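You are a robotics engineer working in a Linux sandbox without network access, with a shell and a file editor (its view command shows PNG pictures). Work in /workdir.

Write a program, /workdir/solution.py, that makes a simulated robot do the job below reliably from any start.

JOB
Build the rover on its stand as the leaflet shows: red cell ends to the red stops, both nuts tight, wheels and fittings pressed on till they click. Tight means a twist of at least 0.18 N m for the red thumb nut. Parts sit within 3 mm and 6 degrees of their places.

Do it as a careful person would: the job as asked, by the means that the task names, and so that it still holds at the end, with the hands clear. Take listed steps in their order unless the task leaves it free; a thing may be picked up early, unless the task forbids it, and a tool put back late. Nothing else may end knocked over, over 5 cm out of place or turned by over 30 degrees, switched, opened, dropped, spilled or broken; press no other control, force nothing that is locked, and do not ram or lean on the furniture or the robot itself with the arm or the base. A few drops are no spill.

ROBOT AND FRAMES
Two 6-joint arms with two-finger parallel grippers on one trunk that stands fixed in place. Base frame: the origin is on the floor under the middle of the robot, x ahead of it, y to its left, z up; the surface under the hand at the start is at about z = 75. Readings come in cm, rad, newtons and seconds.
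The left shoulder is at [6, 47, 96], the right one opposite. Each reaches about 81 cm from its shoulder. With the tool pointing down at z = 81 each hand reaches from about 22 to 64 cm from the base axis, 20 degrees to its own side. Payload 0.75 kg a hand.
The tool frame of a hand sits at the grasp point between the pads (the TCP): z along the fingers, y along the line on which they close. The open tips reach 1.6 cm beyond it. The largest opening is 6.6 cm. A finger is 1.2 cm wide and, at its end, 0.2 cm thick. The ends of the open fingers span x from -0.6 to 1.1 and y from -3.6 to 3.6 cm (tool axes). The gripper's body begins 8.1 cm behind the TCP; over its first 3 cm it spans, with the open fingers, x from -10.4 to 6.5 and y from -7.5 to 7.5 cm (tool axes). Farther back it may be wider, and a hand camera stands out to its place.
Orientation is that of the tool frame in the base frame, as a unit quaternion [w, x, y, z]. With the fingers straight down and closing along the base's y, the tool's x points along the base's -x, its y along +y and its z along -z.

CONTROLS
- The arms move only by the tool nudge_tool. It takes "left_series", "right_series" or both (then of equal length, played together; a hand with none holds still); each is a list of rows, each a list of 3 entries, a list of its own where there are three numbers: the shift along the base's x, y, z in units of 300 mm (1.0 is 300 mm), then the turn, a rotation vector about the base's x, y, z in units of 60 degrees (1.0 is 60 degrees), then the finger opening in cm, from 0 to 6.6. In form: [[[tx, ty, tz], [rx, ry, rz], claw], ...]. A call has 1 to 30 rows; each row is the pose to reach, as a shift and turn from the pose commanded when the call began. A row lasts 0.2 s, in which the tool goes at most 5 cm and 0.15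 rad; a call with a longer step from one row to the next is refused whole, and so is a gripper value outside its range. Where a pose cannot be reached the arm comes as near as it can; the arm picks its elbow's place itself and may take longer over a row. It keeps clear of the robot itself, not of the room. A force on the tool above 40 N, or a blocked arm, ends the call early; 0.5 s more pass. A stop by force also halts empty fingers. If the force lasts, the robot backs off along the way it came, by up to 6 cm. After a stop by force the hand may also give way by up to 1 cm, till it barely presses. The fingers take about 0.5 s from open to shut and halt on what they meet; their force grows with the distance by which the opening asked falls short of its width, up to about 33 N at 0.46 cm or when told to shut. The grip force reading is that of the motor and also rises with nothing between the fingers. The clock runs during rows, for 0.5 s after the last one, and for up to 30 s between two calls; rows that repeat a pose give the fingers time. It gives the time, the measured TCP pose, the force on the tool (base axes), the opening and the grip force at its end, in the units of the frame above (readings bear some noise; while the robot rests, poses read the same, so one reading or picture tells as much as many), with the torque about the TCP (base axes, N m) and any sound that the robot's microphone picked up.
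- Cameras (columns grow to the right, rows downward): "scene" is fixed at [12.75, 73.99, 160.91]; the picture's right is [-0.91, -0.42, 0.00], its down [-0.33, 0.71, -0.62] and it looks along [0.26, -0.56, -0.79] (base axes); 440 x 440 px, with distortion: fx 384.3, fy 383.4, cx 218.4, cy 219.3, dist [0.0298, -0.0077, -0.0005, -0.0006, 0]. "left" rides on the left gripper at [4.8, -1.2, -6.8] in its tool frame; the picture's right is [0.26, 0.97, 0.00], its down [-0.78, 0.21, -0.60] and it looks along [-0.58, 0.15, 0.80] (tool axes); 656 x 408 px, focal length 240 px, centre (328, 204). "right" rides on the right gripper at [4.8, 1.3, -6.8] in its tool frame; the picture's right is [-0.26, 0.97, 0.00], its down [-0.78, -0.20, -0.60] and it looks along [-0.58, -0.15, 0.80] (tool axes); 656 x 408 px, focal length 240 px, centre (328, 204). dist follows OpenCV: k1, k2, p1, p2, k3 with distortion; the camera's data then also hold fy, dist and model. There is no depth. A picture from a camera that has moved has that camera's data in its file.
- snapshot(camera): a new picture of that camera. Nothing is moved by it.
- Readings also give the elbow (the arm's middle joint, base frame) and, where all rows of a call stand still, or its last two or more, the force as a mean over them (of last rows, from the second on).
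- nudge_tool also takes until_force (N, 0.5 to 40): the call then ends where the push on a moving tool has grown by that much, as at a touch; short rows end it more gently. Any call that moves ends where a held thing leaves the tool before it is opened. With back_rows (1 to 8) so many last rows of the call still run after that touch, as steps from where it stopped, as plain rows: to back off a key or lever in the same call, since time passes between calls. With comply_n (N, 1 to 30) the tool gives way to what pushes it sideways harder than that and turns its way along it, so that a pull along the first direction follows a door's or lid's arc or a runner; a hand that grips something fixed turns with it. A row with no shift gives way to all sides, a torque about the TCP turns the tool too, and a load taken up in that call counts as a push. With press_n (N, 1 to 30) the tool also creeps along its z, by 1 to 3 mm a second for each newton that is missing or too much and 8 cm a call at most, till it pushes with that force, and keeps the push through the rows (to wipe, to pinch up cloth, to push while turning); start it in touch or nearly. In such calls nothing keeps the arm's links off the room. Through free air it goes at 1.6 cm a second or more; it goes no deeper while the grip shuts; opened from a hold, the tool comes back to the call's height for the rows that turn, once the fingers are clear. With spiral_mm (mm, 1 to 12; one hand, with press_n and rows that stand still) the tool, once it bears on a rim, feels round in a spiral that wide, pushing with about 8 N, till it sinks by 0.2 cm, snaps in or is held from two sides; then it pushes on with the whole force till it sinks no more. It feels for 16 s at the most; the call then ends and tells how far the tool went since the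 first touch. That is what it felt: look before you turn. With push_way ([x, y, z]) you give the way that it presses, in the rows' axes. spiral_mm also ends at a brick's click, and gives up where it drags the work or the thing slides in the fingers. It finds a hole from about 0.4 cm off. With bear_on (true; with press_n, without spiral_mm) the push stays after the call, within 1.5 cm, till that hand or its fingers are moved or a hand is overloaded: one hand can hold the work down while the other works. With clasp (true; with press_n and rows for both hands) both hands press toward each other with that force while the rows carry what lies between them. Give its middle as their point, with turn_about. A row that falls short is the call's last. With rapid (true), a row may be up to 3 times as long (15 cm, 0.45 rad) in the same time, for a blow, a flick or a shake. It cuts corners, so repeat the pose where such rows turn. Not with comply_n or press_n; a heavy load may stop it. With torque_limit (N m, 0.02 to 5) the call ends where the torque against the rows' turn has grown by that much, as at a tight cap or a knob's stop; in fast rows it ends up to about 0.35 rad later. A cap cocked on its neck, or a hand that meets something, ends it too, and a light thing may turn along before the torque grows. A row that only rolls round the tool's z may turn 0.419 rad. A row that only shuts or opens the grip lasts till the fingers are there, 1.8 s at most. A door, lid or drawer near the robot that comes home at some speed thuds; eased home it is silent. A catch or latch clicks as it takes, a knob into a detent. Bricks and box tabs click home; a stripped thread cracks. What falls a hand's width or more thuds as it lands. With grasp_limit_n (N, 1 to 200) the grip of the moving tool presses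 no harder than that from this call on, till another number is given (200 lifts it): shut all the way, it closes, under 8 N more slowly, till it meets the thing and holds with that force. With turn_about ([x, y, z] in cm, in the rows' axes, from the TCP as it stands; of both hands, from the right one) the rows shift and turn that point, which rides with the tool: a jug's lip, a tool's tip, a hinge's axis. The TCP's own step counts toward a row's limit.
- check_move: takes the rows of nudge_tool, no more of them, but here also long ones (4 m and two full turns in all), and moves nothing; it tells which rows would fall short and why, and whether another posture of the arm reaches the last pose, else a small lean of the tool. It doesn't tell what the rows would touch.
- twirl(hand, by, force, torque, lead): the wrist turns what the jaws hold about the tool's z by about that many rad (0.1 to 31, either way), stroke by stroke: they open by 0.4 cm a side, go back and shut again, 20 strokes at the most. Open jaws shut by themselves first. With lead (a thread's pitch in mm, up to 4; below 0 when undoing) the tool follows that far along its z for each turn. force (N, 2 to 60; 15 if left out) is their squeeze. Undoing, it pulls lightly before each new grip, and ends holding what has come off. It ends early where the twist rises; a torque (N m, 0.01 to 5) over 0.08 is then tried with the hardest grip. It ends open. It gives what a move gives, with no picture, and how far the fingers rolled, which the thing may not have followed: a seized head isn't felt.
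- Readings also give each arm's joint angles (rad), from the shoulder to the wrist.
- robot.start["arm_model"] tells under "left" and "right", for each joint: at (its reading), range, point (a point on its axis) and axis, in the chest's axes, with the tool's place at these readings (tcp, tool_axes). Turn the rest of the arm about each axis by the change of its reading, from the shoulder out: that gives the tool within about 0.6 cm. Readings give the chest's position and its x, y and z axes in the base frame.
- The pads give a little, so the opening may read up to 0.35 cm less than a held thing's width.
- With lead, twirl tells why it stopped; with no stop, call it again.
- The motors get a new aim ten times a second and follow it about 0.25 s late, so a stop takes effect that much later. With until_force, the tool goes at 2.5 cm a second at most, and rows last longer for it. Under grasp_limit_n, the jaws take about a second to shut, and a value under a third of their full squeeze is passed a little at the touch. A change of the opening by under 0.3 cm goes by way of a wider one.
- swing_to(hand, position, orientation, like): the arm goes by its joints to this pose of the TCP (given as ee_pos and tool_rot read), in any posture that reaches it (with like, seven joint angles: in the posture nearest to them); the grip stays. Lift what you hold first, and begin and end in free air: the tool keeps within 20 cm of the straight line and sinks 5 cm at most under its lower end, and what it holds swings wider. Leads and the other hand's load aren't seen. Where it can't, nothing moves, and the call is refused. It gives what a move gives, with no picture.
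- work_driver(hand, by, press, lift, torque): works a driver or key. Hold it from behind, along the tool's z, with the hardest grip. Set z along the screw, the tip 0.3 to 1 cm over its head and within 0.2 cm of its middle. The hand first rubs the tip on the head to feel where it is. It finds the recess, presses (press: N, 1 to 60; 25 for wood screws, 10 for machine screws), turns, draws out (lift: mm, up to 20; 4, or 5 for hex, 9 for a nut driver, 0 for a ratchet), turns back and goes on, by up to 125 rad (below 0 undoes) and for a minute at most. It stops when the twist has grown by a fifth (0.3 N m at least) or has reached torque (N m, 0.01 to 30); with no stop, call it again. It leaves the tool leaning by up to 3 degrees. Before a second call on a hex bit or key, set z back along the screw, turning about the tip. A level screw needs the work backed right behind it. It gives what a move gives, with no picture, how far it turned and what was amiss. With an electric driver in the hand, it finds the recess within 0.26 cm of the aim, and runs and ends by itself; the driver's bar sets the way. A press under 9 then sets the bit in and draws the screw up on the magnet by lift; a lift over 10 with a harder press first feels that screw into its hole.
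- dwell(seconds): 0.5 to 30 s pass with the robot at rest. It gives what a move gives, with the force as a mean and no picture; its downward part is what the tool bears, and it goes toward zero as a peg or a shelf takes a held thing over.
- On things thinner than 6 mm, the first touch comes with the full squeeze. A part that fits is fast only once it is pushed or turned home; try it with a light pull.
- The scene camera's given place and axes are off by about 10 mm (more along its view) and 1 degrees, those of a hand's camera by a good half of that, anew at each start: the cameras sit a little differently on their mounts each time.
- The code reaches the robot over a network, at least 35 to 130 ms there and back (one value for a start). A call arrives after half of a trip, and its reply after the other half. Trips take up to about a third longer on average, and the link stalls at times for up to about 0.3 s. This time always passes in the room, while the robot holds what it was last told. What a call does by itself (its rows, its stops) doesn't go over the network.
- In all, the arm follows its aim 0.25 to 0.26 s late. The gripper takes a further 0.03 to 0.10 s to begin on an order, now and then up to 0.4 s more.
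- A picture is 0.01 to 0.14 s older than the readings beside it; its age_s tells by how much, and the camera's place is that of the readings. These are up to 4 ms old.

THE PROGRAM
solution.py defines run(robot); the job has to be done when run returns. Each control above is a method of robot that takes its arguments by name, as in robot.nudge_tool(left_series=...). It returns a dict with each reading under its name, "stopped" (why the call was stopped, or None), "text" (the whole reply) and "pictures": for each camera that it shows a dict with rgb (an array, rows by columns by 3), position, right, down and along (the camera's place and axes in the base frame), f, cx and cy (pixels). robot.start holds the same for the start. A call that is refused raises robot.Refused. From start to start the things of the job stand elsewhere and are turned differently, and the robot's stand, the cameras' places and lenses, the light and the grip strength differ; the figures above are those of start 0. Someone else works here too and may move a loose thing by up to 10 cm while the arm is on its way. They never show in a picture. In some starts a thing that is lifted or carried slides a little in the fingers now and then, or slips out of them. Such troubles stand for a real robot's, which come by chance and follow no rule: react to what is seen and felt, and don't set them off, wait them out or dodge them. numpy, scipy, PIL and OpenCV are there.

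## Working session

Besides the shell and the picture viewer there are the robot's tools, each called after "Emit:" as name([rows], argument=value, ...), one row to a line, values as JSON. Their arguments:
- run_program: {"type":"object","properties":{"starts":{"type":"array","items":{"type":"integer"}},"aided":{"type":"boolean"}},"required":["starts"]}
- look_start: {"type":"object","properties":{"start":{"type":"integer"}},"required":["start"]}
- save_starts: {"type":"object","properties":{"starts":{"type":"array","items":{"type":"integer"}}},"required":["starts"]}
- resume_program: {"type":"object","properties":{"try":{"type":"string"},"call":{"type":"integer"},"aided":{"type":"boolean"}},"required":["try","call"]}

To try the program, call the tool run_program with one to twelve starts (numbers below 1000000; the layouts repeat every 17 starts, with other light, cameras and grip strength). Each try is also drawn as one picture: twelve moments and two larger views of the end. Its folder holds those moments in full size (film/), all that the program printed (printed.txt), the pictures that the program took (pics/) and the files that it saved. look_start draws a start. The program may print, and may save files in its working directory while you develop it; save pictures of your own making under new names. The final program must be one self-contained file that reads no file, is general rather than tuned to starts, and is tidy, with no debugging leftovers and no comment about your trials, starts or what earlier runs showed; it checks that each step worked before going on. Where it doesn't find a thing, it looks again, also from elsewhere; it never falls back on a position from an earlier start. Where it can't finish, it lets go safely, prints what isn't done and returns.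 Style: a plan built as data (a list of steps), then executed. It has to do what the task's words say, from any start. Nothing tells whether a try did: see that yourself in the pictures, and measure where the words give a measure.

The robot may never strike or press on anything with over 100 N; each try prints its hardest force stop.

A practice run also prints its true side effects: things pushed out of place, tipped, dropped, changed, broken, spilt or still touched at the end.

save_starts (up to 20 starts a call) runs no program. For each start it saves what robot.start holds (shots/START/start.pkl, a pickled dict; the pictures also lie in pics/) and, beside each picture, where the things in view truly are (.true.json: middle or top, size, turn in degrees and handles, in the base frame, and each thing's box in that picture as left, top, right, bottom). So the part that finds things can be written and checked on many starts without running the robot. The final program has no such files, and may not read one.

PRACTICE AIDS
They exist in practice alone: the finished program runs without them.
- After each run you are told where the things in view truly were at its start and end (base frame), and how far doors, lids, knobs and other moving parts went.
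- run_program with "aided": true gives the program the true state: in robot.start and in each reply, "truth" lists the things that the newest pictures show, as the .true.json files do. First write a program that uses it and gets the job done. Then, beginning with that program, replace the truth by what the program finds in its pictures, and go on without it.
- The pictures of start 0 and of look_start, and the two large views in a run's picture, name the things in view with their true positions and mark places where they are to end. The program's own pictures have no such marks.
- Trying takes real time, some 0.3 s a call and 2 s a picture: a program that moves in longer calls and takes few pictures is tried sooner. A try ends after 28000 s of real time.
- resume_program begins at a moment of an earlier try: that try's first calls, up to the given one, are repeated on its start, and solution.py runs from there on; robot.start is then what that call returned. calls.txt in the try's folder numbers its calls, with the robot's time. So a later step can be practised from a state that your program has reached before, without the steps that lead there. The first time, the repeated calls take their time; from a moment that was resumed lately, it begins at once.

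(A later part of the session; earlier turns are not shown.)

```bash
cd /workdir; wc -l src/*.py; cat src/i_plan.py
```

```text
   255 src/a_geometry.py
   145 src/b_parts.py
   330 src/c_vision.py
    83 src/d_robot.py
   427 src/e_world.py
    45 src/e_zchart.py
   138 src/f_arm.py
   155 src/g_planner.py
   471 src/h_skills.py
   441 src/i_plan.py
    49 src/j_run.py
  2539 total


# ---------------------------------------------------------------- building

# For each kind: how deep its seat is, how near home counts as in, how widely the seat may be felt for, and with what push.
FITS = {CHASSIS: (0.9, 0.45, 0.68, 2.5), MOTOR: (1.7, 0.35, 0.57, 3.5), CELL: (1.5, 0.35, 0.57, 3.5), BUMPER: (1.1, 0.4, 0.46, 2.5),
        DECK: (1.0, 0.35, 0.57, 3.0), NUT: (0.75, 0.8, 0.35, 2.5), SENSOR: (0.7, 0.4, 0.46, 2.5), BOARD: (0.6, 0.38, 0.35, 3.0),
        ANTENNA: (0.85, 0.4, 0.57, 2.5), LIDAR: (0.75, 0.4, 0.57, 3.5), WHEEL: (1.25, 0.4, 0.68, 4.5)}


class Seat:
    """A step of the leaflet: a kind of part, what it sits on and where, and how it holds."""

    def __init__(self, name, kind, base, where, hold):
        self.name, self.kind, self.base, self.where, self.hold = name, kind, base, where, hold
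        self.depth, self.near, self.reach, self.push = FITS[kind]
        self.point = kind.pivot if kind in (MOTOR, CELL) else np.zeros(3)


def across(x, y, z, side):
    """A pose whose z axis points to one side of the rover."""
    return shift(x, y, z) @ rot_x(-side * PI / 2)


CORNERS = {"front left": (1, 1), "front right": (1, -1), "rear left": (-1, 1), "rear right": (-1, -1)}
SEATS = [
    Seat("chassis", CHASSIS, "stand", np.eye(4), "lies"),
    *[Seat(f"{name} motor", MOTOR, "chassis", across(6.2 * a, 0.36 * b, 1.64, b), "lies") for name, (a, b) in CORNERS.items()],
    Seat("front cell", CELL, "chassis", across(2, -3.25, 1.31, 1), "lies"),
    Seat("rear cell", CELL, "chassis", across(-2, 3.25, 1.31, -1), "lies"),
    Seat("bumper", BUMPER, "chassis", shift(10.5, 0, 0.4), "snaps"),
    Seat("deck", DECK, "chassis", shift(z=3.0), "lies"),
    Seat("left nut", NUT, "deck", shift(0, 4.7, 0.3), "screws"),
    Seat("right nut", NUT, "deck", shift(0, -4.7, 0.3), "screws"),
    Seat("sensor", SENSOR, "deck", shift(8.22, 0, 0.5), "snaps"),
    Seat("board", BOARD, "deck", shift(-5.41, 0, 0.56), "snaps"),
    Seat("antenna", ANTENNA, "deck", shift(-8.21, 4.5, 0.66), "snaps"),
    Seat("scanner", LIDAR, "deck", shift(2.4, 0, 2.08), "snaps"),
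    *[Seat(f"{name} wheel", WHEEL, f"{name} motor", shift(z=5.49), "snaps") for name in CORNERS],
]

THREAD, PITCH, TIGHT = 0.5, 0.085, 0.18


def surplus(twists):
    """The latest twists read while turning a nut, less those with which it ran free."""
    return np.array(twists[-15:]) - min(np.median(twists[:12] or [0]), 0.09)


def tight(twists):
    return (surplus(twists) > 1.1 * TIGHT).sum() >= 3


class Builder(Workshop):
    """Fits the parts."""

    def __init__(self, robot):
        super().__init__(robot)
        self.parts, self.way_in, self.stand_was = {}, -UP, None

    def goal(self, seat):
        base = self.parts[seat.base].pose
        return base @ seat.where, -base[:3, 2]

    @property
    def landmark(self):
        """The topmost large part, by which the rover is seen."""
        return next(self.parts[name] for name in ("deck", "chassis", "stand") if name in self.parts)

    def goal_costs(self, seat, thing):
        """Costs and tool poses, for each arm and grip, of putting a thing on its seat."""
        where, way = self.goal(seat)
        if seat.hold != "screws":
            return self.costs(seat.kind, where, thing, (seat.depth + 0.7) * way)
        arcs = [(grip, *self.arc(arm, where, thing, grip)) for arm in self.arms.values() for grip in GRIPS[seat.kind]]
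        return (np.array([grip.cost + 5 / sweep if sweep > 0.8 else np.inf for grip, _, sweep in arcs]),
                [where @ rot_z(first) @ grip.tool for grip, first, _ in arcs])

    def choose(self, seat):
        """The part for a seat: the one that is under way, or else the nearest."""
        loose = [thing for thing in self.world.of(seat.kind) if not thing.fitted]
        shoulder = self.arms["left"].linkage.shoulder
        return min(loose, key=lambda thing: (thing.parent is None, norm(thing.middle - shoulder)), default=None)

    def rehearse(self, stand):
        """Builds the rest in thought, on a stand at some pose: for each part the costs at its seat, and how hemmed in it gets."""
        saved, parts = [(thing, thing.local, thing.fitted) for thing in self.world.things], dict(self.parts)
        now = {thing: self.costs(thing.kind, thing.pose, thing)[0].min() for thing in self.world.things if not thing.fitted}
        self.parts["stand"].local, out = stand, {}
        for seat in SEATS:
            thing = self.choose(seat)
            if seat.name not in self.parts and seat.base in self.parts and thing is not None:
                kind, where = thing.kind, thing.pose
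                hemmed = 10 if self.roofed(thing, where) else min(self.costs(kind, where, thing)[0].min(), 10) - min(now[thing], 10)
                costs = self.goal_costs(seat, thing)[0]
                if not kind.round:
                    costs += 6 * np.tile([np.isinf(crowding(*headroom(where @ grip.tool, grip.opening))) for grip in GRIPS[kind]], 2)
                out[thing] = costs, hemmed
                thing.local, thing.fitted, self.parts[seat.name] = self.goal(seat)[0], True, thing
        for thing, local, fitted in saved:
            thing.local, thing.fitted = local, fitted
        self.parts = parts
        return out

    def burden(self, stand):
        """How hard it would be to build on a stand at some pose."""
        return sum(max(min(costs.min(), 12) - 2.5, 0) + 0.1 * min(costs.min(), 12)
                   + max(hemmed, 0) * (0.1 if thing.kind in SMALL else 0.5)
                   for thing, (costs, hemmed) in self.rehearse(stand).items())

    def nearer_stands(self):
        """Poses for the stand that are handier for the left arm, have room, and aren't far from where it stood."""
        was, shoulder, chart, options = self.stand_was, self.arms["left"].linkage.shoulder, self.world.chart, []
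        free = chart.bare | (STAND.hull.distance(carry(inv(was), Chart.CELLS + 0.5 * UP)) < 2.5)
        for thing in self.world.things:
            if thing.kind in SMALL:
                free |= np.linalg.norm((Chart.CELLS - thing.middle)[..., :2], axis=2) < thing.kind.size + 2
        inward = unit((shoulder - was[:3, 3]) * [1, 1, 0])
        askew = wrap(2 * (np.arctan2(inward[1], inward[0]) - heading(was))) / 2
        for swing, length, angle in itertools.product((0, 30, -30, 60, -60, 90, -90), (4.0, 2.5), (20, -20, 10, -10, 0)):
            where = pose(carry(rot_z(swing * DEG), length * inward)) @ was @ rot_z(angle * DEG)
            swept = np.concatenate([carry(step, STAND.coarse) for step in between(was, where, 1.5, 0.15)])
            big = [carry(thing.pose, thing.kind.coarse) for thing in self.world.things if thing.kind not in SMALL + (STAND,)]
            if free[chart.cell(swept)].all() and cKDTree(swept).query(np.concatenate(big))[0].min() > 1.2:
                options.append((norm((where[:3, 3] - shoulder)[:2]) + 9 * abs(abs(askew - angle * DEG) - 30 * DEG), where))
        stand = self.parts["stand"]
        now = self.costs(STAND, stand.pose, stand)[0]
        places = (where for _, where in sorted(options, key=lambda option: option[0]))
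        return list(itertools.islice((where for where in places if np.isfinite(now + self.costs(STAND, where, stand)[0]).any()), 3))

    def arrange(self):
        """Settles which way the rover will face, clears its surroundings, and draws the stand nearer if the far side needs it."""
        stand = self.parts["stand"] = self.world.of(STAND)[0]
        stand.fitted, self.stand_was = True, stand.pose if self.stand_was is None else self.stand_was
        options = [(self.burden(stand.pose @ rot_z(flip)), stand.pose, flip) for flip in (0, PI)]
        if min(option[0] for option in options) > 6:
            options += [(self.burden(where @ rot_z(flip)) + 2.5, where, flip) for where in self.nearer_stands() for flip in (0, PI)]
        _, where, flip = min(options, key=lambda option: option[0])
        stand.local, where = stand.local @ rot_z(flip), where @ rot_z(flip)
        offset = inv(stand.pose) @ where
        self.clear(where)
        if norm(offset[:3, 3]) > 0.1:
            self.draw(stand, stand.pose @ offset)
        self.sight_rover()

    def clear(self, stand=None):
        """Lays aside the parts that the rover would hem in."""
        for thing, (costs, hemmed) in self.rehearse(self.parts["stand"].pose if stand is None else stand).items():
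            if hemmed > 2.5 and thing.kind in (SMALL if "chassis" not in self.parts else SMALL + (WHEEL,)) and self.resting_places(thing):
                self.fetch(thing, np.minimum(costs, 12), True)

    def draw(self, stand, goal):
        """Slides the stand by its pins toward a pose, as far as it follows a gentle pull."""
        arm, grip, tool, _ = self.route(stand, self.costs(STAND, goal, stand)[0])
        rest = step_between(stand.pose, goal)
        if not self.take(stand, arm, grip, tool):
            raise Trouble("the stand has moved")
        self.holds(arm)
        goal, hold, lag, level = moved(stand.pose, rest), inv(stand.local), np.zeros(6), np.array([1, 1, 0, 0, 0, 1])
        for left in range(11, 0, -1):
            rest = step_between(stand.pose, goal) * level
            if norm(rest[:3]) < 0.3 and (abs(rest[5]) < 2.5 * DEG or left < 3) or norm(lag) > 3 or arm.gap < grip.width - 0.3:
                break
            rest *= np.repeat([min(1, 0.8 / norm(rest[:3])), min(1, 4.5 * DEG / (abs(rest[5]) + 1e-9))], 3)
            aim = moved(stand.pose, rest) @ hold
            arm.bear(moved(aim, lag))
            lag[:2] += 0.8 * step_between(arm.pose, aim)[:2]
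            stand.loosen(spread((0.1, 0.1, 0.01), (0.1, 0.1, 3)))
            self.holds(arm)
        arm.relax()
        self.let_go(arm)
        stand.loosen(spread((0.3, 0.3, 0.02), (0.1, 0.1, 3)))

    def sight_rover(self):
        """Measures the rover, or its bare stand, from above; seeks it if it has moved."""
        stand, arm, slacks = self.parts["stand"], self.arms["left"], [(0, 0)]
        for distance, slant, swing in ((24, 20, 0), (27, 25, 35), (27, 25, -35), (33, 20, 0)):
            tool = self.view_from(arm, self.landmark.middle, distance, slant, swing)
            if tool is not None:
                self.travel(arm, tool, WIDEST)
                view = self.look(arm)[0]
                if self.world.observe(arm, view, self.landmark, 0.55, slacks, stand) \
                        or self.landmark is stand and self.relocate(arm, view, stand):
                    return view
                slacks.append(((0.45 * len(slacks), 0.45 * len(slacks), 0.1), (1, 1, 3.5 * len(slacks))))
        raise Trouble("the rover isn't where it was")

    def misfit(self, seat, thing):
        """How far a thing is short of its seat, its offset across the way in, and by what angle it is turned."""
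        where, way = self.goal(seat)
        where = nearest_spin(where, thing.pose) if seat.kind.round else where
        offset = carry(thing.pose, seat.point) - carry(where, seat.point)
        return -offset @ way, offset - way * (offset @ way), norm(step_between(where, thing.pose)[3:])

    def short_of(self, arm, seat, distance, aside=0):
        """The tool's pose at which the held thing is some distance short of its seat."""
        where, way = self.goal(seat)
        return pose(aside - distance * way) @ self.hand_for(arm, where, arm.pose)

    def approach(self, arm, seat):
        """Carries the held thing to near its seat, after a look past it if it hides the rover from there."""
        base = self.landmark
        k = list(self.arms.values()).index(arm) * len(GRIPS[seat.kind]) + GRIPS[seat.kind].index(arm.grip)
        cost, tool = (entries[k] for entries in self.goal_costs(seat, arm.held))
        if np.isinf(cost):
            raise Trouble("the hand has no room at the seat")
        before = pose(-(seat.depth + 0.7) * self.goal(seat)[1])
        for hidden in (self.in_sight(arm, before @ tool, base) < 0.2, True):
            if hidden:
                self.peek(arm, before @ tool, base)
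            self.travel(arm, self.within_reach(arm, shift(z=2.2) @ before @ self.hand_for(arm, self.goal(seat)[0], tool)))
            if self.check_hold(arm, base)[1] or hidden:
                break
        arm.line(self.short_of(arm, seat, seat.depth + 0.7), stride=0.8)
        self.check_hold(arm, base)

    def enter(self, arm, seat):
        """Leads the held thing into its seat by short steps, rubbing it round where it sticks; tells if it went in."""
        thing, base, way = arm.held, self.landmark, self.goal(seat)[1]
        arm.line(self.short_of(arm, seat, seat.depth + 0.3), stride=0.6)
        self.check_hold(arm, base)
        arm.settle(self.short_of(arm, seat, seat.depth + 0.25), 0.07, way, carry(thing.local, seat.point))
        short, aside, radius = self.misfit(seat, thing)[0], 0, 0
        while radius < seat.reach:
            if radius:
                self.rub(arm, seat, self.short_of(arm, seat, short, aside), radius)
            else:
                arm.bear(self.short_of(arm, seat, max(short - 0.5, -0.15), aside))
            if arm.clicked:
                return self.press_home(arm, seat, aside)
            self.check_hold(arm, base)
            was, (short, offset, angle) = short, self.misfit(seat, thing)
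            stuck, inside = was - short < 0.13, short < seat.depth - 0.2
            if angle > 5 * DEG or inside and norm(offset) > seat.reach:
                return False
            aside = offset if radius and inside and not stuck else aside
            if seat.hold == "snaps" and short < seat.near:
                return self.press_home(arm, seat, aside)
            if short < (seat.near if stuck and radius else 0.15):
                return True
            radius = radius + 0.11 if stuck else 0
        return False

    def rub(self, arm, seat, middle, radius):
        """Slides the held thing once round a circle, under a light push."""
        way, first = self.goal(seat)[1], self.parts[seat.base].pose[:3, 0]
        circle = [pose(turn(angle * way) @ first * radius) @ middle for angle in np.linspace(0, 2 * PI, 13)]
        arm.bear(*circle, push=seat.push * (1 + 1.3 * radius) * way)

    def press_home(self, arm, seat, aside):
        """Presses harder by small steps till the part clicks and lets go under a light push; anew if it pops out at that."""
        home, way = self.short_of(arm, seat, 0, aside), self.goal(seat)[1]
        for _ in range(4):
            for beyond in np.arange(0.1, 1.6, 0.12):
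                if arm.clicked or arm.miss(home) @ way < -0.4:
                    break
                arm.bear(pose(beyond * way) @ home)
            if not arm.clicked:
                break
            arm.bear(pose(0.4 * way) @ arm.pose)
            pressed = arm.pose
            arm.jaws(arm.grip.opening)
            if arm.clicked:
                arm.held.local = inv(arm.pose) @ pressed @ arm.held.local
                break
            arm.line(pressed)
            arm.jaws(0)
        return arm.clicked

    def insert(self, arm, seat):
        """Brings the held thing home; it is drawn out and tried anew if it doesn't go in."""
        thing, self.way_in = arm.held, self.goal(seat)[1]
        for _ in range(4):
            if self.press_home(arm, seat, 0) if arm.clicked else self.enter(arm, seat):
                self.way_in = -UP
                return
            arm.line(pose((self.misfit(seat, thing)[0] - seat.depth - 0.6) * self.way_in) @ arm.pose, stride=0.5)
            self.check_hold(arm, self.landmark)
        raise Trouble(f"the {seat.name} doesn't go in")

    def arc(self, arm, where, nut, grip):
        """The longest clockwise turn that a grip can give a nut at some pose: its first angle and its sweep."""
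        obstacles, pitch = self.obstacles(where[:3, 3], nut), 6 * DEG
        obstacles = obstacles[np.linalg.norm(obstacles - where[:3, 3], axis=1) < 25]
        tools = np.array([where @ rot_z(-k * pitch) @ grip.tool for k in range(60)])
        joints = arm.tool.joints_for(tools)
        good = np.isfinite(strain(joints)) & (np.abs(joints - np.roll(joints, 1, 0)).max(1) < 0.4)
        good &= [ok and np.isfinite(crowding(*clearance(tool, grip.opening, obstacles))) for tool, ok in zip(tools, good)]
        runs = [np.argmin(np.r_[np.roll(good, -k), False]) for k in range(60)]
        return -np.argmax(runs) * pitch, max(max(runs) - 1, 0) * pitch

    def roll(self, arm, axis, hold, first, last, push=None):
        """Turns the hand about the z axis of a pose, from one angle to another."""
        angles = np.linspace(first, last, int(abs(last - first) / 0.13) + 2)[1:]
        stopped = arm.follow(arm.postures([axis @ rot_z(angle) @ hold for angle in angles]), push and -push * UP)
        if stopped and not (push and "left the tool" in stopped and arm.gap > 2):
            raise Trouble(f"the {arm.side} arm stopped: {stopped}")

    def reach_nut(self, seat):
        """Brings an open hand round a nut that is on its stud."""
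        nut, count = self.parts[seat.name], len(GRIPS[NUT])
        costs, tools = self.goal_costs(seat, nut)
        k = (costs + self.shunned[NUT]).argmin()
        if np.isinf(costs[k]):
            raise Trouble("no hand can turn the nut")
        arm, self.last_grip = list(self.arms.values())[k // count], (NUT, k)
        arm.grip = GRIPS[NUT][k % count]
        self.travel(arm, self.within_reach(arm, self.grip_pose(nut, arm.grip, tools[k]) @ shift(z=-4)), arm.grip.opening)
        self.look(arm, self.landmark, nut)
        arm.line(self.grip_pose(nut, arm.grip, tools[k]), stride=0.7)
        return arm

    def screw(self, seat):
        """Runs a nut down its stud stroke by stroke, till the twist, less the arm's own friction, is well past tight."""
        nut, deck, twists = self.parts[seat.name], self.parts[seat.base], []
        arm = self.holder(nut) or self.reach_nut(seat)
        height = THREAD if arm.held is nut else np.clip(self.misfit(seat, nut)[0], 0, THREAD)
        hold = inv(nearest_spin(inv(arm.pose) @ nut.pose, inv(arm.grip.tool)))
        angle = heading(inv(self.goal(seat)[0]) @ arm.pose @ inv(hold))
        while not tight(twists):
            first, sweep = self.arc(arm, self.goal(seat)[0], nut, arm.grip)
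            angle = first - sweep / 2 + wrap(angle - first + sweep / 2)
            if arm.held is None:
                axis, hold = self.goal(seat)[0] @ shift(z=height), arm.grip.tool
                self.roll(arm, axis, hold, angle, first)
                arm.settle(axis @ rot_z(first) @ hold, 0.12)
                arm.jaws(0)
                angle = first
            end = first - sweep
            while angle > end + 0.02 and not tight(twists):
                step = min(angle - end, 0.1 if (surplus(twists)[-4:] > 0.09).any() else 0.8)
                height = max(0, height - PITCH * step / (2 * PI))
                self.roll(arm, self.goal(seat)[0] @ shift(z=height), hold, angle, angle - step, 1.5)
                angle -= step
                twists.append(arm.torque[2])
            arm.jaws(arm.grip.opening)
            if arm.held is not None:
                nut.attach(deck, spread(0.1, 2))
                arm.held = None
            nut.reset(deck, seat.where @ shift(z=height), spread((0.05, 0.05, 0.12), 1))
            view = self.look(arm, deck)[0]
            if not self.world.observe(arm, view, nut, 0.25):
                raise Trouble("the nut isn't seen on its stud")
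            if len(twists) > 110 and not tight(twists):
                raise Trouble("the nut doesn't get tight")
        arm.line(self.within_reach(arm, arm.pose @ shift(z=-4.5)))
        nut.confine(nearest_spin(self.goal(seat)[0], nut.pose), spread(0.05, 0.5))

    def seated(self, arm, seat, thing):
        """Looks, from a second place if need be, whether a part that was let go sits in its seat."""
        leeway = 0.45 if seat.kind is CHASSIS else 0.28
        for number in range(2):
            view = self.look(arm)[0] if number == 0 else self.sight_rover()
            arm = arm if number == 0 else self.arms["left"]
            if number == 0:
                self.world.observe(arm, view, self.landmark, 0.48)
            seen = self.world.observe(arm, view, thing, 0.3)
            short, aside, angle = self.misfit(seat, thing)
            if seen and max(abs(short), norm(aside)) < leeway and angle < 5 * DEG:
                return True
            thing.loosen(spread(0.15, 2))
        return False

    def bring(self, seat, thing):
        """Gets a thing into the hand that will fit it, before its seat; one that has popped out is gripped where it lies."""
        offers = np.tile([grip is OFFER for grip in GRIPS[seat.kind]], 2)
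        costs = np.where(offers, np.inf, self.goal_costs(seat, thing)[0])
        if seat.hold == "snaps" and thing.parent is self.parts[seat.base]:
            arm, grip, tool, _ = self.route(thing, costs)
            if not self.take(thing, arm, grip, tool):
                raise Trouble(f"the {seat.name} has shifted")
            return arm
        onward = np.repeat(costs.reshape(2, -1).min(1)[::-1] + 1, len(GRIPS[seat.kind]))
        arm = self.holder(thing) or self.fetch(thing, np.where(offers, onward, costs))
        if arm.grip is OFFER:
            arm = self.hand_over(arm, costs)
        self.approach(arm, seat)
        return arm

    def mount(self, seat):
        """Puts a part on its seat; a nut stays in the fingers, on the tip of its stud."""
        if seat.name in self.parts:
            return
        if self.choose(seat) is None:
            self.seek(seat.kind)
        thing, base = self.choose(seat), self.parts[seat.base]
        if thing is None:
            raise Trouble(f"no {seat.kind.name} is to be found")
        arm = self.bring(seat, thing)
        self.insert(arm, seat)
        if seat.hold == "lies":
            arm.relax()
        else:
            thing.fitted, self.parts[seat.name] = True, thing
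        if seat.hold != "screws":
            self.let_go(arm, base)
            seated = self.seated(arm, seat, thing)
            thing.fitted, self.parts[seat.name] = seated if seat.hold == "lies" else arm.clicked, thing
            if not thing.fitted:
                del self.parts[seat.name]
                raise Trouble(f"the {seat.name} doesn't sit right")
            where = self.goal(seat)[0]
            thing.confine(nearest_spin(where, thing.pose) if seat.kind.round else where, spread((0.06, 0.06, 0.03), 0.5))

    def regroup(self, put_back):
        """Brings both hands into free air after some trouble; what one holds is kept or put back."""
        if self.last_grip is not None:
            self.shunned[self.last_grip[0]][self.last_grip[1]] += 1
        way, self.way_in, self.last_grip = self.way_in, -UP, None
        for arm in self.arms.values():
            thing = arm.held
            arm.relax()
            self.check_grip(arm)
            if thing is not None and thing.fitted:
                self.let_go(arm, None if thing.kind is STAND else self.landmark)
            elif thing is not None:
                if arm.pose[2, 3] < TABLE + 14:
                    arm.line(self.within_reach(arm, pose(-2 * way) @ arm.pose))
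                if put_back and thing.kind is not ANTENNA:
                    self.set_down(arm, thing.taken_from)
            elif arm.pose[2, 3] < TABLE + 14:
                arm.jaws(max(arm.gap, arm.grip.opening if arm.grip else 0))
                arm.line(self.within_reach(arm, arm.pose @ shift(z=-4)))
        if "stand" in self.parts and not any(thing.lost or self.holder(thing) for thing in self.world.things):
            self.sight_rover()

    def inspect(self):
        """Looks the finished rover over and names the parts that are seen out of place."""
        view = self.sight_rover()
        for seat in SEATS[9:]:
            thing = self.parts[seat.name]
            seen = self.world.observe(self.arms["left"], view, thing, 0.3, [(0.1, 1.5)])
            short, aside, angle = self.misfit(seat, thing)
            if seen is False or np.hypot(short, norm(aside)) > 0.3 or angle > 6 * DEG:
                print(f"the {seat.name} may not sit right")

    def park(self):
        for arm in self.arms.values():
            if arm.held is not None:
                self.set_down(arm, arm.held.taken_from)
            arm.go(plan_way(arm, PARKED[arm.side], self.obstacles()))
```

```bash
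cd /workdir; cat src/e_world.py
```

```text
# ---------------------------------------------------------------- what is known, and how well

def lever(offset):
    """Turns a step about one point into the same step about the point that lies offset from it."""
    x, y, z = offset
    out = np.eye(6)
    out[:3, 3:] = [[0, z, -y], [-z, 0, x], [y, -x, 0]]
    return out


def both(axes):
    return np.kron(np.eye(2), axes[:3, :3])


class Filter:
    """A Kalman filter over the errors of all frames: the arms, their cameras and the things."""

    def __init__(self):
        self.covariance, self.frames = np.zeros((0, 0)), []

    def enrol(self, frame, covariance):
        old = len(self.covariance)
        self.covariance = np.pad(self.covariance, (0, len(covariance)))
        self.covariance[old:, old:] = covariance
        self.frames.append(frame)
        return slice(old, len(self.covariance))

    def rewrite(self, slot, slopes, noise):
        """Makes the errors in a slot a linear function of the present errors, plus noise."""
        rows = slopes @ self.covariance
        own = rows @ slopes.T + noise
        self.covariance[slot], self.covariance[:, slot] = rows, rows.T
        self.covariance[slot, slot] = own

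    def correct(self, slopes, information, pull):
        shared = self.covariance @ slopes.T
        gain = shared @ np.linalg.inv(np.eye(len(slopes)) + information @ slopes @ shared)
        self.covariance -= gain @ information @ shared.T
        self.covariance = (self.covariance + self.covariance.T) / 2
        change = gain @ pull
        for frame in self.frames:
            frame.adjust(change[frame.slot])


class Frame:
    """An estimated pose that rides on a parent frame, or stands in the room if it has none."""

    def __init__(self, estimator, parent, local, covariance):
        self.filter, self.parent, self.local = estimator, parent, local
        self.slot = estimator.enrol(self, covariance)

    @property
    def pose(self):
        return self.local if self.parent is None else self.parent.pose @ self.local

    def adjust(self, change):
        self.local = moved(self.local, change)

    def slopes(self, about):
        """The frame's step about a point, for unit errors in the filter."""
        if self.parent is None:
            out, axes = np.zeros((6, len(self.filter.covariance))), np.eye(4)
        else:
            out, axes = self.parent.slopes(about), self.parent.pose
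        out[:, self.slot] += lever(about - self.pose[:3, 3]) @ both(axes)
        return out

    def doubt(self, other, about=None):
        """Slopes and covariance of this frame's step as seen from another."""
        about = self.pose[:3, 3] if about is None else about
        slopes = self.slopes(about) - (0 if other is None else other.slopes(about))
        return slopes, slopes @ self.filter.covariance @ slopes.T

    def attach(self, parent, noise):
        """Lets the frame ride on another from now on; the noise is in base axes."""
        outer = np.eye(4) if parent is None else parent.pose
        axes = both(outer).T
        self.filter.rewrite(self.slot, axes @ self.doubt(parent)[0], axes @ noise @ axes.T)
        self.parent, self.local = parent, inv(outer) @ self.pose

    def loosen(self, noise):
        """Lets the frame have moved by some amount, given in base axes."""
        axes = np.eye(6) if self.parent is None else both(self.parent.pose).T
        self.filter.covariance[self.slot, self.slot] += axes @ noise @ axes.T

    def reset(self, parent, local, covariance):
        self.parent, self.local = parent, local
        self.filter.rewrite(self.slot, np.zeros((6, len(self.filter.covariance))), covariance)

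    def measure(self, other, found, guess, covariance, floor):
        """Takes in a fit, made from a guess with that covariance, whose own error is at least floor."""
        pull = found.information @ step_between(self.pose, found.pose) + np.linalg.solve(covariance, step_between(guess, found.pose))
        damping = np.linalg.inv(np.eye(6) + found.information @ floor)
        self.filter.correct(self.doubt(other)[0], damping @ found.information, damping @ pull)

    def confine(self, where, covariance):
        """Takes in that the frame's parent holds it near some pose."""
        self.measure(self.parent, Fit(where, information=np.linalg.inv(covariance)), where, covariance, 0 * covariance)


class ToolFrame(Frame):
    """The true pose of a tool: its reading, corrected for the joints' offsets and a small local error."""

    OFFSETS, WOBBLE = np.eye(6) * (1.7 * DEG) ** 2, spread(0.08, 0.25)

    def __init__(self, estimator, linkage):
        self.filter, self.linkage, self.parent = estimator, linkage, None
        self.offsets, self.wobble, self.joints, self.read, self.local = np.zeros(6), np.zeros(6), None, None, None
        self.slot = estimator.enrol(self, np.kron(np.diag([1, 0]), self.OFFSETS) + np.kron(np.diag([0, 1]), self.WOBBLE))

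    def take(self, joints, place):
        if self.joints is not None:
            travel = np.abs(joints - self.joints).max()
            kept = np.exp(-travel / 0.5 - 0.02 * (travel > 0.0025))
            slopes = np.zeros((6, len(self.filter.covariance)))
            slot = slice(self.slot.start + 6, self.slot.stop)
            slopes[:, slot] = kept * np.eye(6)
            self.filter.rewrite(slot, slopes, (1 - kept ** 2) * self.WOBBLE)
            self.wobble = kept * self.wobble
        self.read = pose(place, self.linkage.tool(joints)[:3, :3])
        exact = self.linkage.joints(self.read)
        self.joints = exact if np.abs(exact - joints).max() < 0.01 else joints
        self.adjust(np.zeros(12))

    def adjust(self, change):
        self.offsets, self.wobble = self.offsets + change[:6], self.wobble + change[6:]
        if self.joints is not None:
            bent = self.linkage.tool(self.joints + self.offsets) @ inv(self.linkage.tool(self.joints))
            self.local = moved(bent @ self.read, self.wobble)

    def joints_for(self, tools):
        """The joint readings at which the tool truly has some poses."""
        tools = np.array(tools)
        tools[..., :3, 3] -= self.wobble[:3]
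        tools[..., :3, :3] = turn(-self.wobble[3:]) @ tools[..., :3, :3]
        return self.linkage.joints(tools) - self.offsets

    def pose_at(self, joints):
        return moved(self.linkage.tool(joints + self.offsets), self.wobble)

    def slopes(self, about):
        out = np.zeros((6, len(self.filter.covariance)))
        out[:, self.slot] = lever(about - self.local[:3, 3]) @ np.c_[self.linkage.jacobian(self.joints + self.offsets), np.eye(6)]
        return out


class Thing(Frame):
    def __init__(self, estimator, kind):
        super().__init__(estimator, None, np.eye(4), np.eye(6))
        self.kind, self.credit = kind, 0.0
        self.taken_from, self.lost, self.fitted = None, False, False

    @property
    def middle(self):
        return carry(self.pose, self.kind.middle)

    def solids(self):
        return placed(self.kind.solids, self.pose)

    def spin(self, toward):
        """Turns the frame as near to some pose as the thing's symmetry allows."""
        own = inv(self.pose) @ toward
        angle = np.arctan2(own[1, 0] - own[0, 1], own[0, 0] + own[1, 1])
        self.local = self.local @ rot_z(angle if self.kind.round else PI * round(angle / PI))

    def might_be(self, where, seen_from):
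        offset = carry(where, self.kind.middle) - self.middle
        covariance = self.doubt(seen_from, self.middle)[1][:3, :3] + 0.4 ** 2 * np.eye(3)
        axes = [2] if self.kind.round else [0, 1, 2]
        alike = (np.abs if self.kind is STAND else np.array)((where[:3, axes] * self.pose[:3, axes]).sum(0))
        return offset @ np.linalg.solve(covariance, offset) < 16 and alike.min() > 0.9


class Candidate:
    """A fit of some kind of thing in one view."""

    def __init__(self, quality, found, guess, covariance, camera):
        self.quality, self.found, self.guess, self.covariance, self.camera = quality, found, guess, covariance, camera

    def seen_from(self, camera):
        """Fit, guess and covariance for a newer estimate of the camera's pose."""
        since = camera @ inv(self.camera)
        axes, old = both(since), self.found
        found = Fit(since @ old.pose, old.score, old.count, axes @ old.information @ axes.T)
        return found, since @ self.guess, axes @ self.covariance @ axes.T


def camera_of(picture):
    axes = np.array([picture[name] for name in ("right", "down", "along")]).T
    return pose(picture["position"], Rotation.from_matrix(axes).as_matrix())


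class Eye:
    """A hand's tool frame and the camera that rides on it."""

    MOUNT = spread([0.35, 0.3, 0.6], 0.45)

    def __init__(self, estimator, side, reply):
        self.side, self.linkage = side, Linkage(side)
        self.tool = ToolFrame(estimator, self.linkage)
        self.take(reply)
        self.mount = inv(self.tool.read) @ camera_of(reply["pictures"][side])
        self.lens = Frame(estimator, self.tool, self.mount, self.MOUNT)
        self.greys, self.calibrations = [], 0

    def take(self, reply):
        self.tool.take(np.delete(reply[self.side + "_joint angles"], 2), reply[self.side + "_ee_pos"])
        self.gap = reply[self.side + "_finger_gap"]

    def aim(self, view):
        """Gives a view the newest estimate of where it was taken from."""
        view.camera = self.lens.pose
        view.blockers = placed(fingers(self.gap) + knuckles(self.gap), self.tool.pose)

    def view(self, picture):
        read = camera_of(picture) @ inv(self.mount)
        self.tool.take(self.linkage.joints(read), read[:3, 3])
        pixels = picture["rgb"][::4, ::4].reshape(-1, 3).astype(float)
        pale = pixels[(pixels.max(1) > 70) & (pixels.min(1) > 0.65 * pixels.max(1))]
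        if len(pale) > 500 and len(self.greys) < 12:
            self.greys.append(np.median(pale, 0))
        view = View(picture, self.lens.pose, GREY / np.median(self.greys or [GREY], 0))
        self.aim(view)
        view.block(view.blockers)
        return view

    def calibrate(self, view):
        """Finds the camera's place on the hand from the outline of the fingers."""
        view.camera, view.blockers = self.lens.pose, []
        tool = self.tool.pose
        covariance = 1.5 * self.tool.doubt(self.lens)[1] + spread(0.03, 0.1)
        ends = fingers(self.gap, (TIP[2], -2.2))
        guesses = [moved(tool, np.linalg.cholesky(covariance) @ offset)
                   for offset in np.random.default_rng(0).normal(size=(4, 6)) * [[0], [.7], [.7], [.7]]]
        found, guess = max(((fit([view], ends, guess, covariance, rounds=4, riders=fingers(self.gap, (-2.2, -6))), guess)
                            for guess in guesses), key=lambda pair: pair[0].score)
        if found.score > 0.62:
            self.tool.measure(self.lens, found, guess, covariance, spread([0.04, 0.03, 0.08], 0.4))
        self.aim(view)
        view.block(view.blockers)
        return found.score


def sight_errors(camera, kind, where, quality):
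    """The least error of a thing's pose as found in one picture."""
    middle = carry(where, kind.middle)
    way = middle - camera[:3, 3]
    across = 0.3 * norm(way) / 240 / min(quality, 1) ** 2.5
    floor = spread(across, 1.5 * across / kind.size / DEG)
    floor[:3, :3] += np.outer(way, way) * (across / kind.size) ** 2
    arm = lever(where[:3, 3] - middle)
    return arm @ floor @ arm.T


SURE, LIKELY = 0.76, 0.5


class World:
    """The things that were found, and how pictures bear on them."""

    def __init__(self):
        self.filter, self.things, self.hints, self.chart = Filter(), [], [], Chart()

    def of(self, kind):
        return [thing for thing in self.things if thing.kind is kind]

    def riders(self, base):
        """The parts that are fitted on a thing, or on one another upon it."""
        direct = [thing for thing in self.things if thing.parent is base]
        return direct + [rider for thing in direct for rider in self.riders(thing)]

    def in_front(self, view, middle, size, without=(), only_seen=False):
        """The solids of the things that may hide a ball."""
        eye, out = view.camera[:3, 3], []
        way, distance = unit(middle - eye), norm(middle - eye)
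        for thing in view.seen if only_seen else self.things:
            offset = thing.middle - eye
            along = offset @ way
            if thing not in without and along - thing.kind.size < distance + size \
                    and norm(offset - along * way) < thing.kind.size + size * max(along, 0) / distance + 0.5:
                out += thing.solids()
        return out

    def observe(self, eye, view, thing, least=0.62, slacks=((0, 0),), mover=None):
        """Measures a thing where it is believed to be, give or take the first slack (cm, degrees) that fits well.

        The slack is the thing's own, or that of a mover on which it rides.
        Tells True if it is seen, False if it isn't there, and None if it is out of sight."""
        eye.aim(view)
        kind, where = thing.kind, thing.pose
        if (thing.middle - view.camera[:3, 3]) @ view.camera[:3, 2] < 1:
            return None
        riders = self.riders(thing) if kind is not STAND else []
        load = [solid for rider in riders for solid in placed(rider.kind.solids, inv(where) @ rider.pose)]
        others = self.in_front(view, thing.middle, kind.size, [thing, *riders])
        share = filling(view, kind, where, others)[1]
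        sideways = view.camera[:3, :2].T @ thing.doubt(eye.lens, thing.middle)[1][:3, :3] @ view.camera[:3, :2]
        vague = np.sqrt(np.trace(sideways)) > 0.05 * norm(thing.middle - view.camera[:3, 3])
        if share < min(0.15, 1 / kind.size) or vague and not isinstance(thing.parent, ToolFrame):
            return None
        fits = []
        for slack in (spread(*amounts) for amounts in slacks):
            covariance = 3 * thing.doubt(eye.lens)[1] + spread(0.04, 0.4) + slack
            found = fit([view], kind.solids + load, where, covariance, others)
            quality = found.score * filling(view, kind, found.pose, others + placed(load, found.pose))[0] / kind.clarity
            fits.append((quality * (found.count >= 16) * 0.8 ** len(fits), quality, found, covariance, slack))
            if quality > max(least, 0.55) and found.count >= 16:
                break
        _, quality, found, covariance, slack = max(fits, key=lambda entry: entry[0])
        self.last = found, quality, share
        if found.count < 16 or quality < least:
            return False if share > 0.5 else None
        (mover or thing).loosen(slack)
        thing.measure(eye.lens, found, where, covariance, sight_errors(view.camera, kind, where, quality * share ** 0.3))
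        thing.credit += quality * share
        view.seen += [thing] * (thing not in view.seen)
        return True

    def refit(self, view, thing, guess, covariance):
        """A thing's fit from a guess, or None if it would be out of sight there."""
        kind = thing.kind
        others = self.in_front(view, carry(guess, kind.middle), kind.size, [thing])
        if filling(view, kind, guess, others)[1] < 0.3:
            return None
        found = fit([view], kind.solids, guess, covariance, others)
        return Candidate(found.score * filling(view, kind, found.pose, others)[0] / kind.clarity, found, guess, covariance, view.camera)

    def check_ends(self, eye, view, thing):
        """Turns a thing end for end if the picture suits that better."""
        eye.aim(view)
        found = [self.refit(view, thing, guess, spread(0.25, 3)) for guess in [thing.pose] + thing.kind.twins(thing.pose)]
        if None not in found and found[-1].quality > found[0].quality + 0.04:
            self.adopt(eye, view, thing, found[-1], True, True)

    def candidates(self, eye, view, kind, rests, wanted, without=None, rise=0.0, tilt=2.5):
        """Fits of a kind of thing that lies in view, at some rise over the table and give or take a tilt; the likeliest first."""
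        eye.aim(view)
        out, camera = [], view.camera[:3, 3]
        taken = view.cover([s for thing in view.seen for s in thing.solids() if not rise or s.corners[:, 2].max() > TABLE + rise + 1.5])
        for rest in rests:
            guesses = scan(view, kind, rest, rise, wanted, taken, 2 + kind.count)
            for guess in guesses + [other for guess in guesses[:kind.count + 1] for other in kind.twins(guess)]:
                middle = carry(guess, kind.middle)
                others = self.in_front(view, middle, kind.size, [without], True)
                if filling(view, kind, guess, others)[1] < 0.4:
                    continue
                own = eye.lens.doubt(None, middle)[1]
                way = (middle - camera) / (camera[2] - middle[2]) * np.sqrt(own[2, 2] + (0.8 if rise else 0.3))
                covariance = spread(0.3 + 0.03 * kind.size, (tilt, tilt, 7))
                covariance[:3, :3] += np.outer(way, way)
                covariance[3:5, 3:5] += own[3:5, 3:5]
                arm = lever(guess[:3, 3] - middle)
                covariance = arm @ covariance @ arm.T
                for depth in (0, -1.2, 1.2) if norm(way) * kind.size > 8 else (0,):
                    start = pose(depth * way) @ guess
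                    found = fit([view], kind.solids, start, covariance, others, rounds=4, tries=2500)
                    fill, share = filling(view, kind, found.pose, others)
                    if found.count >= 20 and share > (0.5 if kind.size > 8 else 0.65):
                        quality = found.score * fill / kind.clarity * min(1, 0.5 + 0.7 * share)
                        out.append((quality + 0.08 * (rest == 0), Candidate(quality, found, start, covariance, view.camera)))
        return [candidate for _, candidate in sorted(out, key=lambda entry: -entry[0])]

    def overlapping(self, kind, where):
        """The known things that fill some of the room which such a thing would take."""
        apart = [norm(thing.middle - carry(where, kind.middle)) for thing in self.things]
        return [thing for thing, distance in zip(self.things, apart) if distance < 1.7 or distance < thing.kind.size + kind.size
                and (thing.kind.hull.distance(carry(inv(thing.pose) @ where, kind.coarse)) < 0.3).mean() > 0.3]

    def nearby(self, eye, view, thing, fallen):
        """Fits of a thing near where it was; a fallen one may lie aslant, or upon others."""
        kind, was, out = thing.kind, thing.middle, []
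        others = [other for other in self.things if other is not thing and norm(other.middle - was) < 18 + other.kind.size]
        for other in others:
            if other not in view.seen:
                self.observe(eye, view, other)
        points = np.concatenate([np.zeros((1, 3))] + [carry(other.pose, other.kind.coarse) for other in others])
        for rise in (0, 2.5, 5, 7.5) if fallen else (0,):
            props = cKDTree(points[(points[:, 2] > TABLE + rise - 1) | (points[:, 2] == 0), :2])

            def wanted(cells):
                return (np.linalg.norm((cells - was)[:, :2], axis=1) < 16) & ((props.query(cells[:, :2])[0] < 0.7 * kind.size) | (rise == 0))

            out += self.candidates(eye, view, kind, range(len(kind.rests)), wanted, thing, rise, 7 if fallen else 2.5)
        return out

    def adopt(self, eye, view, thing, candidate, afresh, fallen=False):
        """Measures a thing by a candidate; afresh forgets all but that it lies level on the table, which a fallen one need not."""
        eye.aim(view)
        found, guess, covariance = candidate.seen_from(view.camera)
        kind = thing.kind
        if afresh:
            height, lean = kind.flatness
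            rest = max(kind.rests, key=lambda rest: rest[2, :3] @ guess[2, :3])
            level = pose(carry(found.pose, kind.middle), turn_onto(found.pose[:3, :3] @ rest[2, :3], UP) @ found.pose[:3, :3])
            level[2, 3] = TABLE + kind.raised + carry(rest, kind.middle)[2]
            if fallen:
                off = step_between(level, found.pose @ pose(kind.middle))
                height, lean = max(height, 3 * (abs(off[2]) - 0.7)), max(lean, 3 * (norm(off[3:]) / DEG - lean - 1))
            thing.reset(None, level @ pose(-kind.middle), spread((20, 20, height), (lean, lean, 40)))
            thing.credit = 0
        elif kind.round or kind is STAND:
            thing.spin(found.pose)
        floor = sight_errors(view.camera, kind, found.pose, 0.85 * candidate.quality)
        thing.measure(eye.lens, found, guess, covariance, floor)
        thing.credit += candidate.quality
        view.seen += [thing] * (thing not in view.seen)

    def discover(self, eye, view, kind, rests, least):
        """Takes in the things of a kind that a view shows and that weren't yet seen in it; least is the bar for missing ones."""
        for candidate in self.candidates(eye, view, kind, rests, lambda cells: cells[:, 0] > 0):
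            eye.aim(view)
            where = candidate.seen_from(view.camera)[0].pose
            rivals = self.overlapping(kind, where)
            if any(rival in view.seen for rival in rivals):
                continue
            if candidate.quality < (least if len(self.of(kind)) < kind.count else SURE):
                if candidate.quality > 0.4:
                    self.hints.append((candidate.quality, kind, where))
                continue
            same = [thing for thing in self.of(kind) if thing not in view.seen and thing.might_be(where, eye.lens)]
            if len(same) == 1:
                self.adopt(eye, view, same[0], candidate, False)
            elif not same and all(rival.credit < candidate.quality * (3 if rival.kind is kind else 1) for rival in rivals):
                self.things = [thing for thing in self.things if thing not in rivals] + [Thing(self.filter, kind)]
                self.adopt(eye, view, self.things[-1], candidate, True)
```

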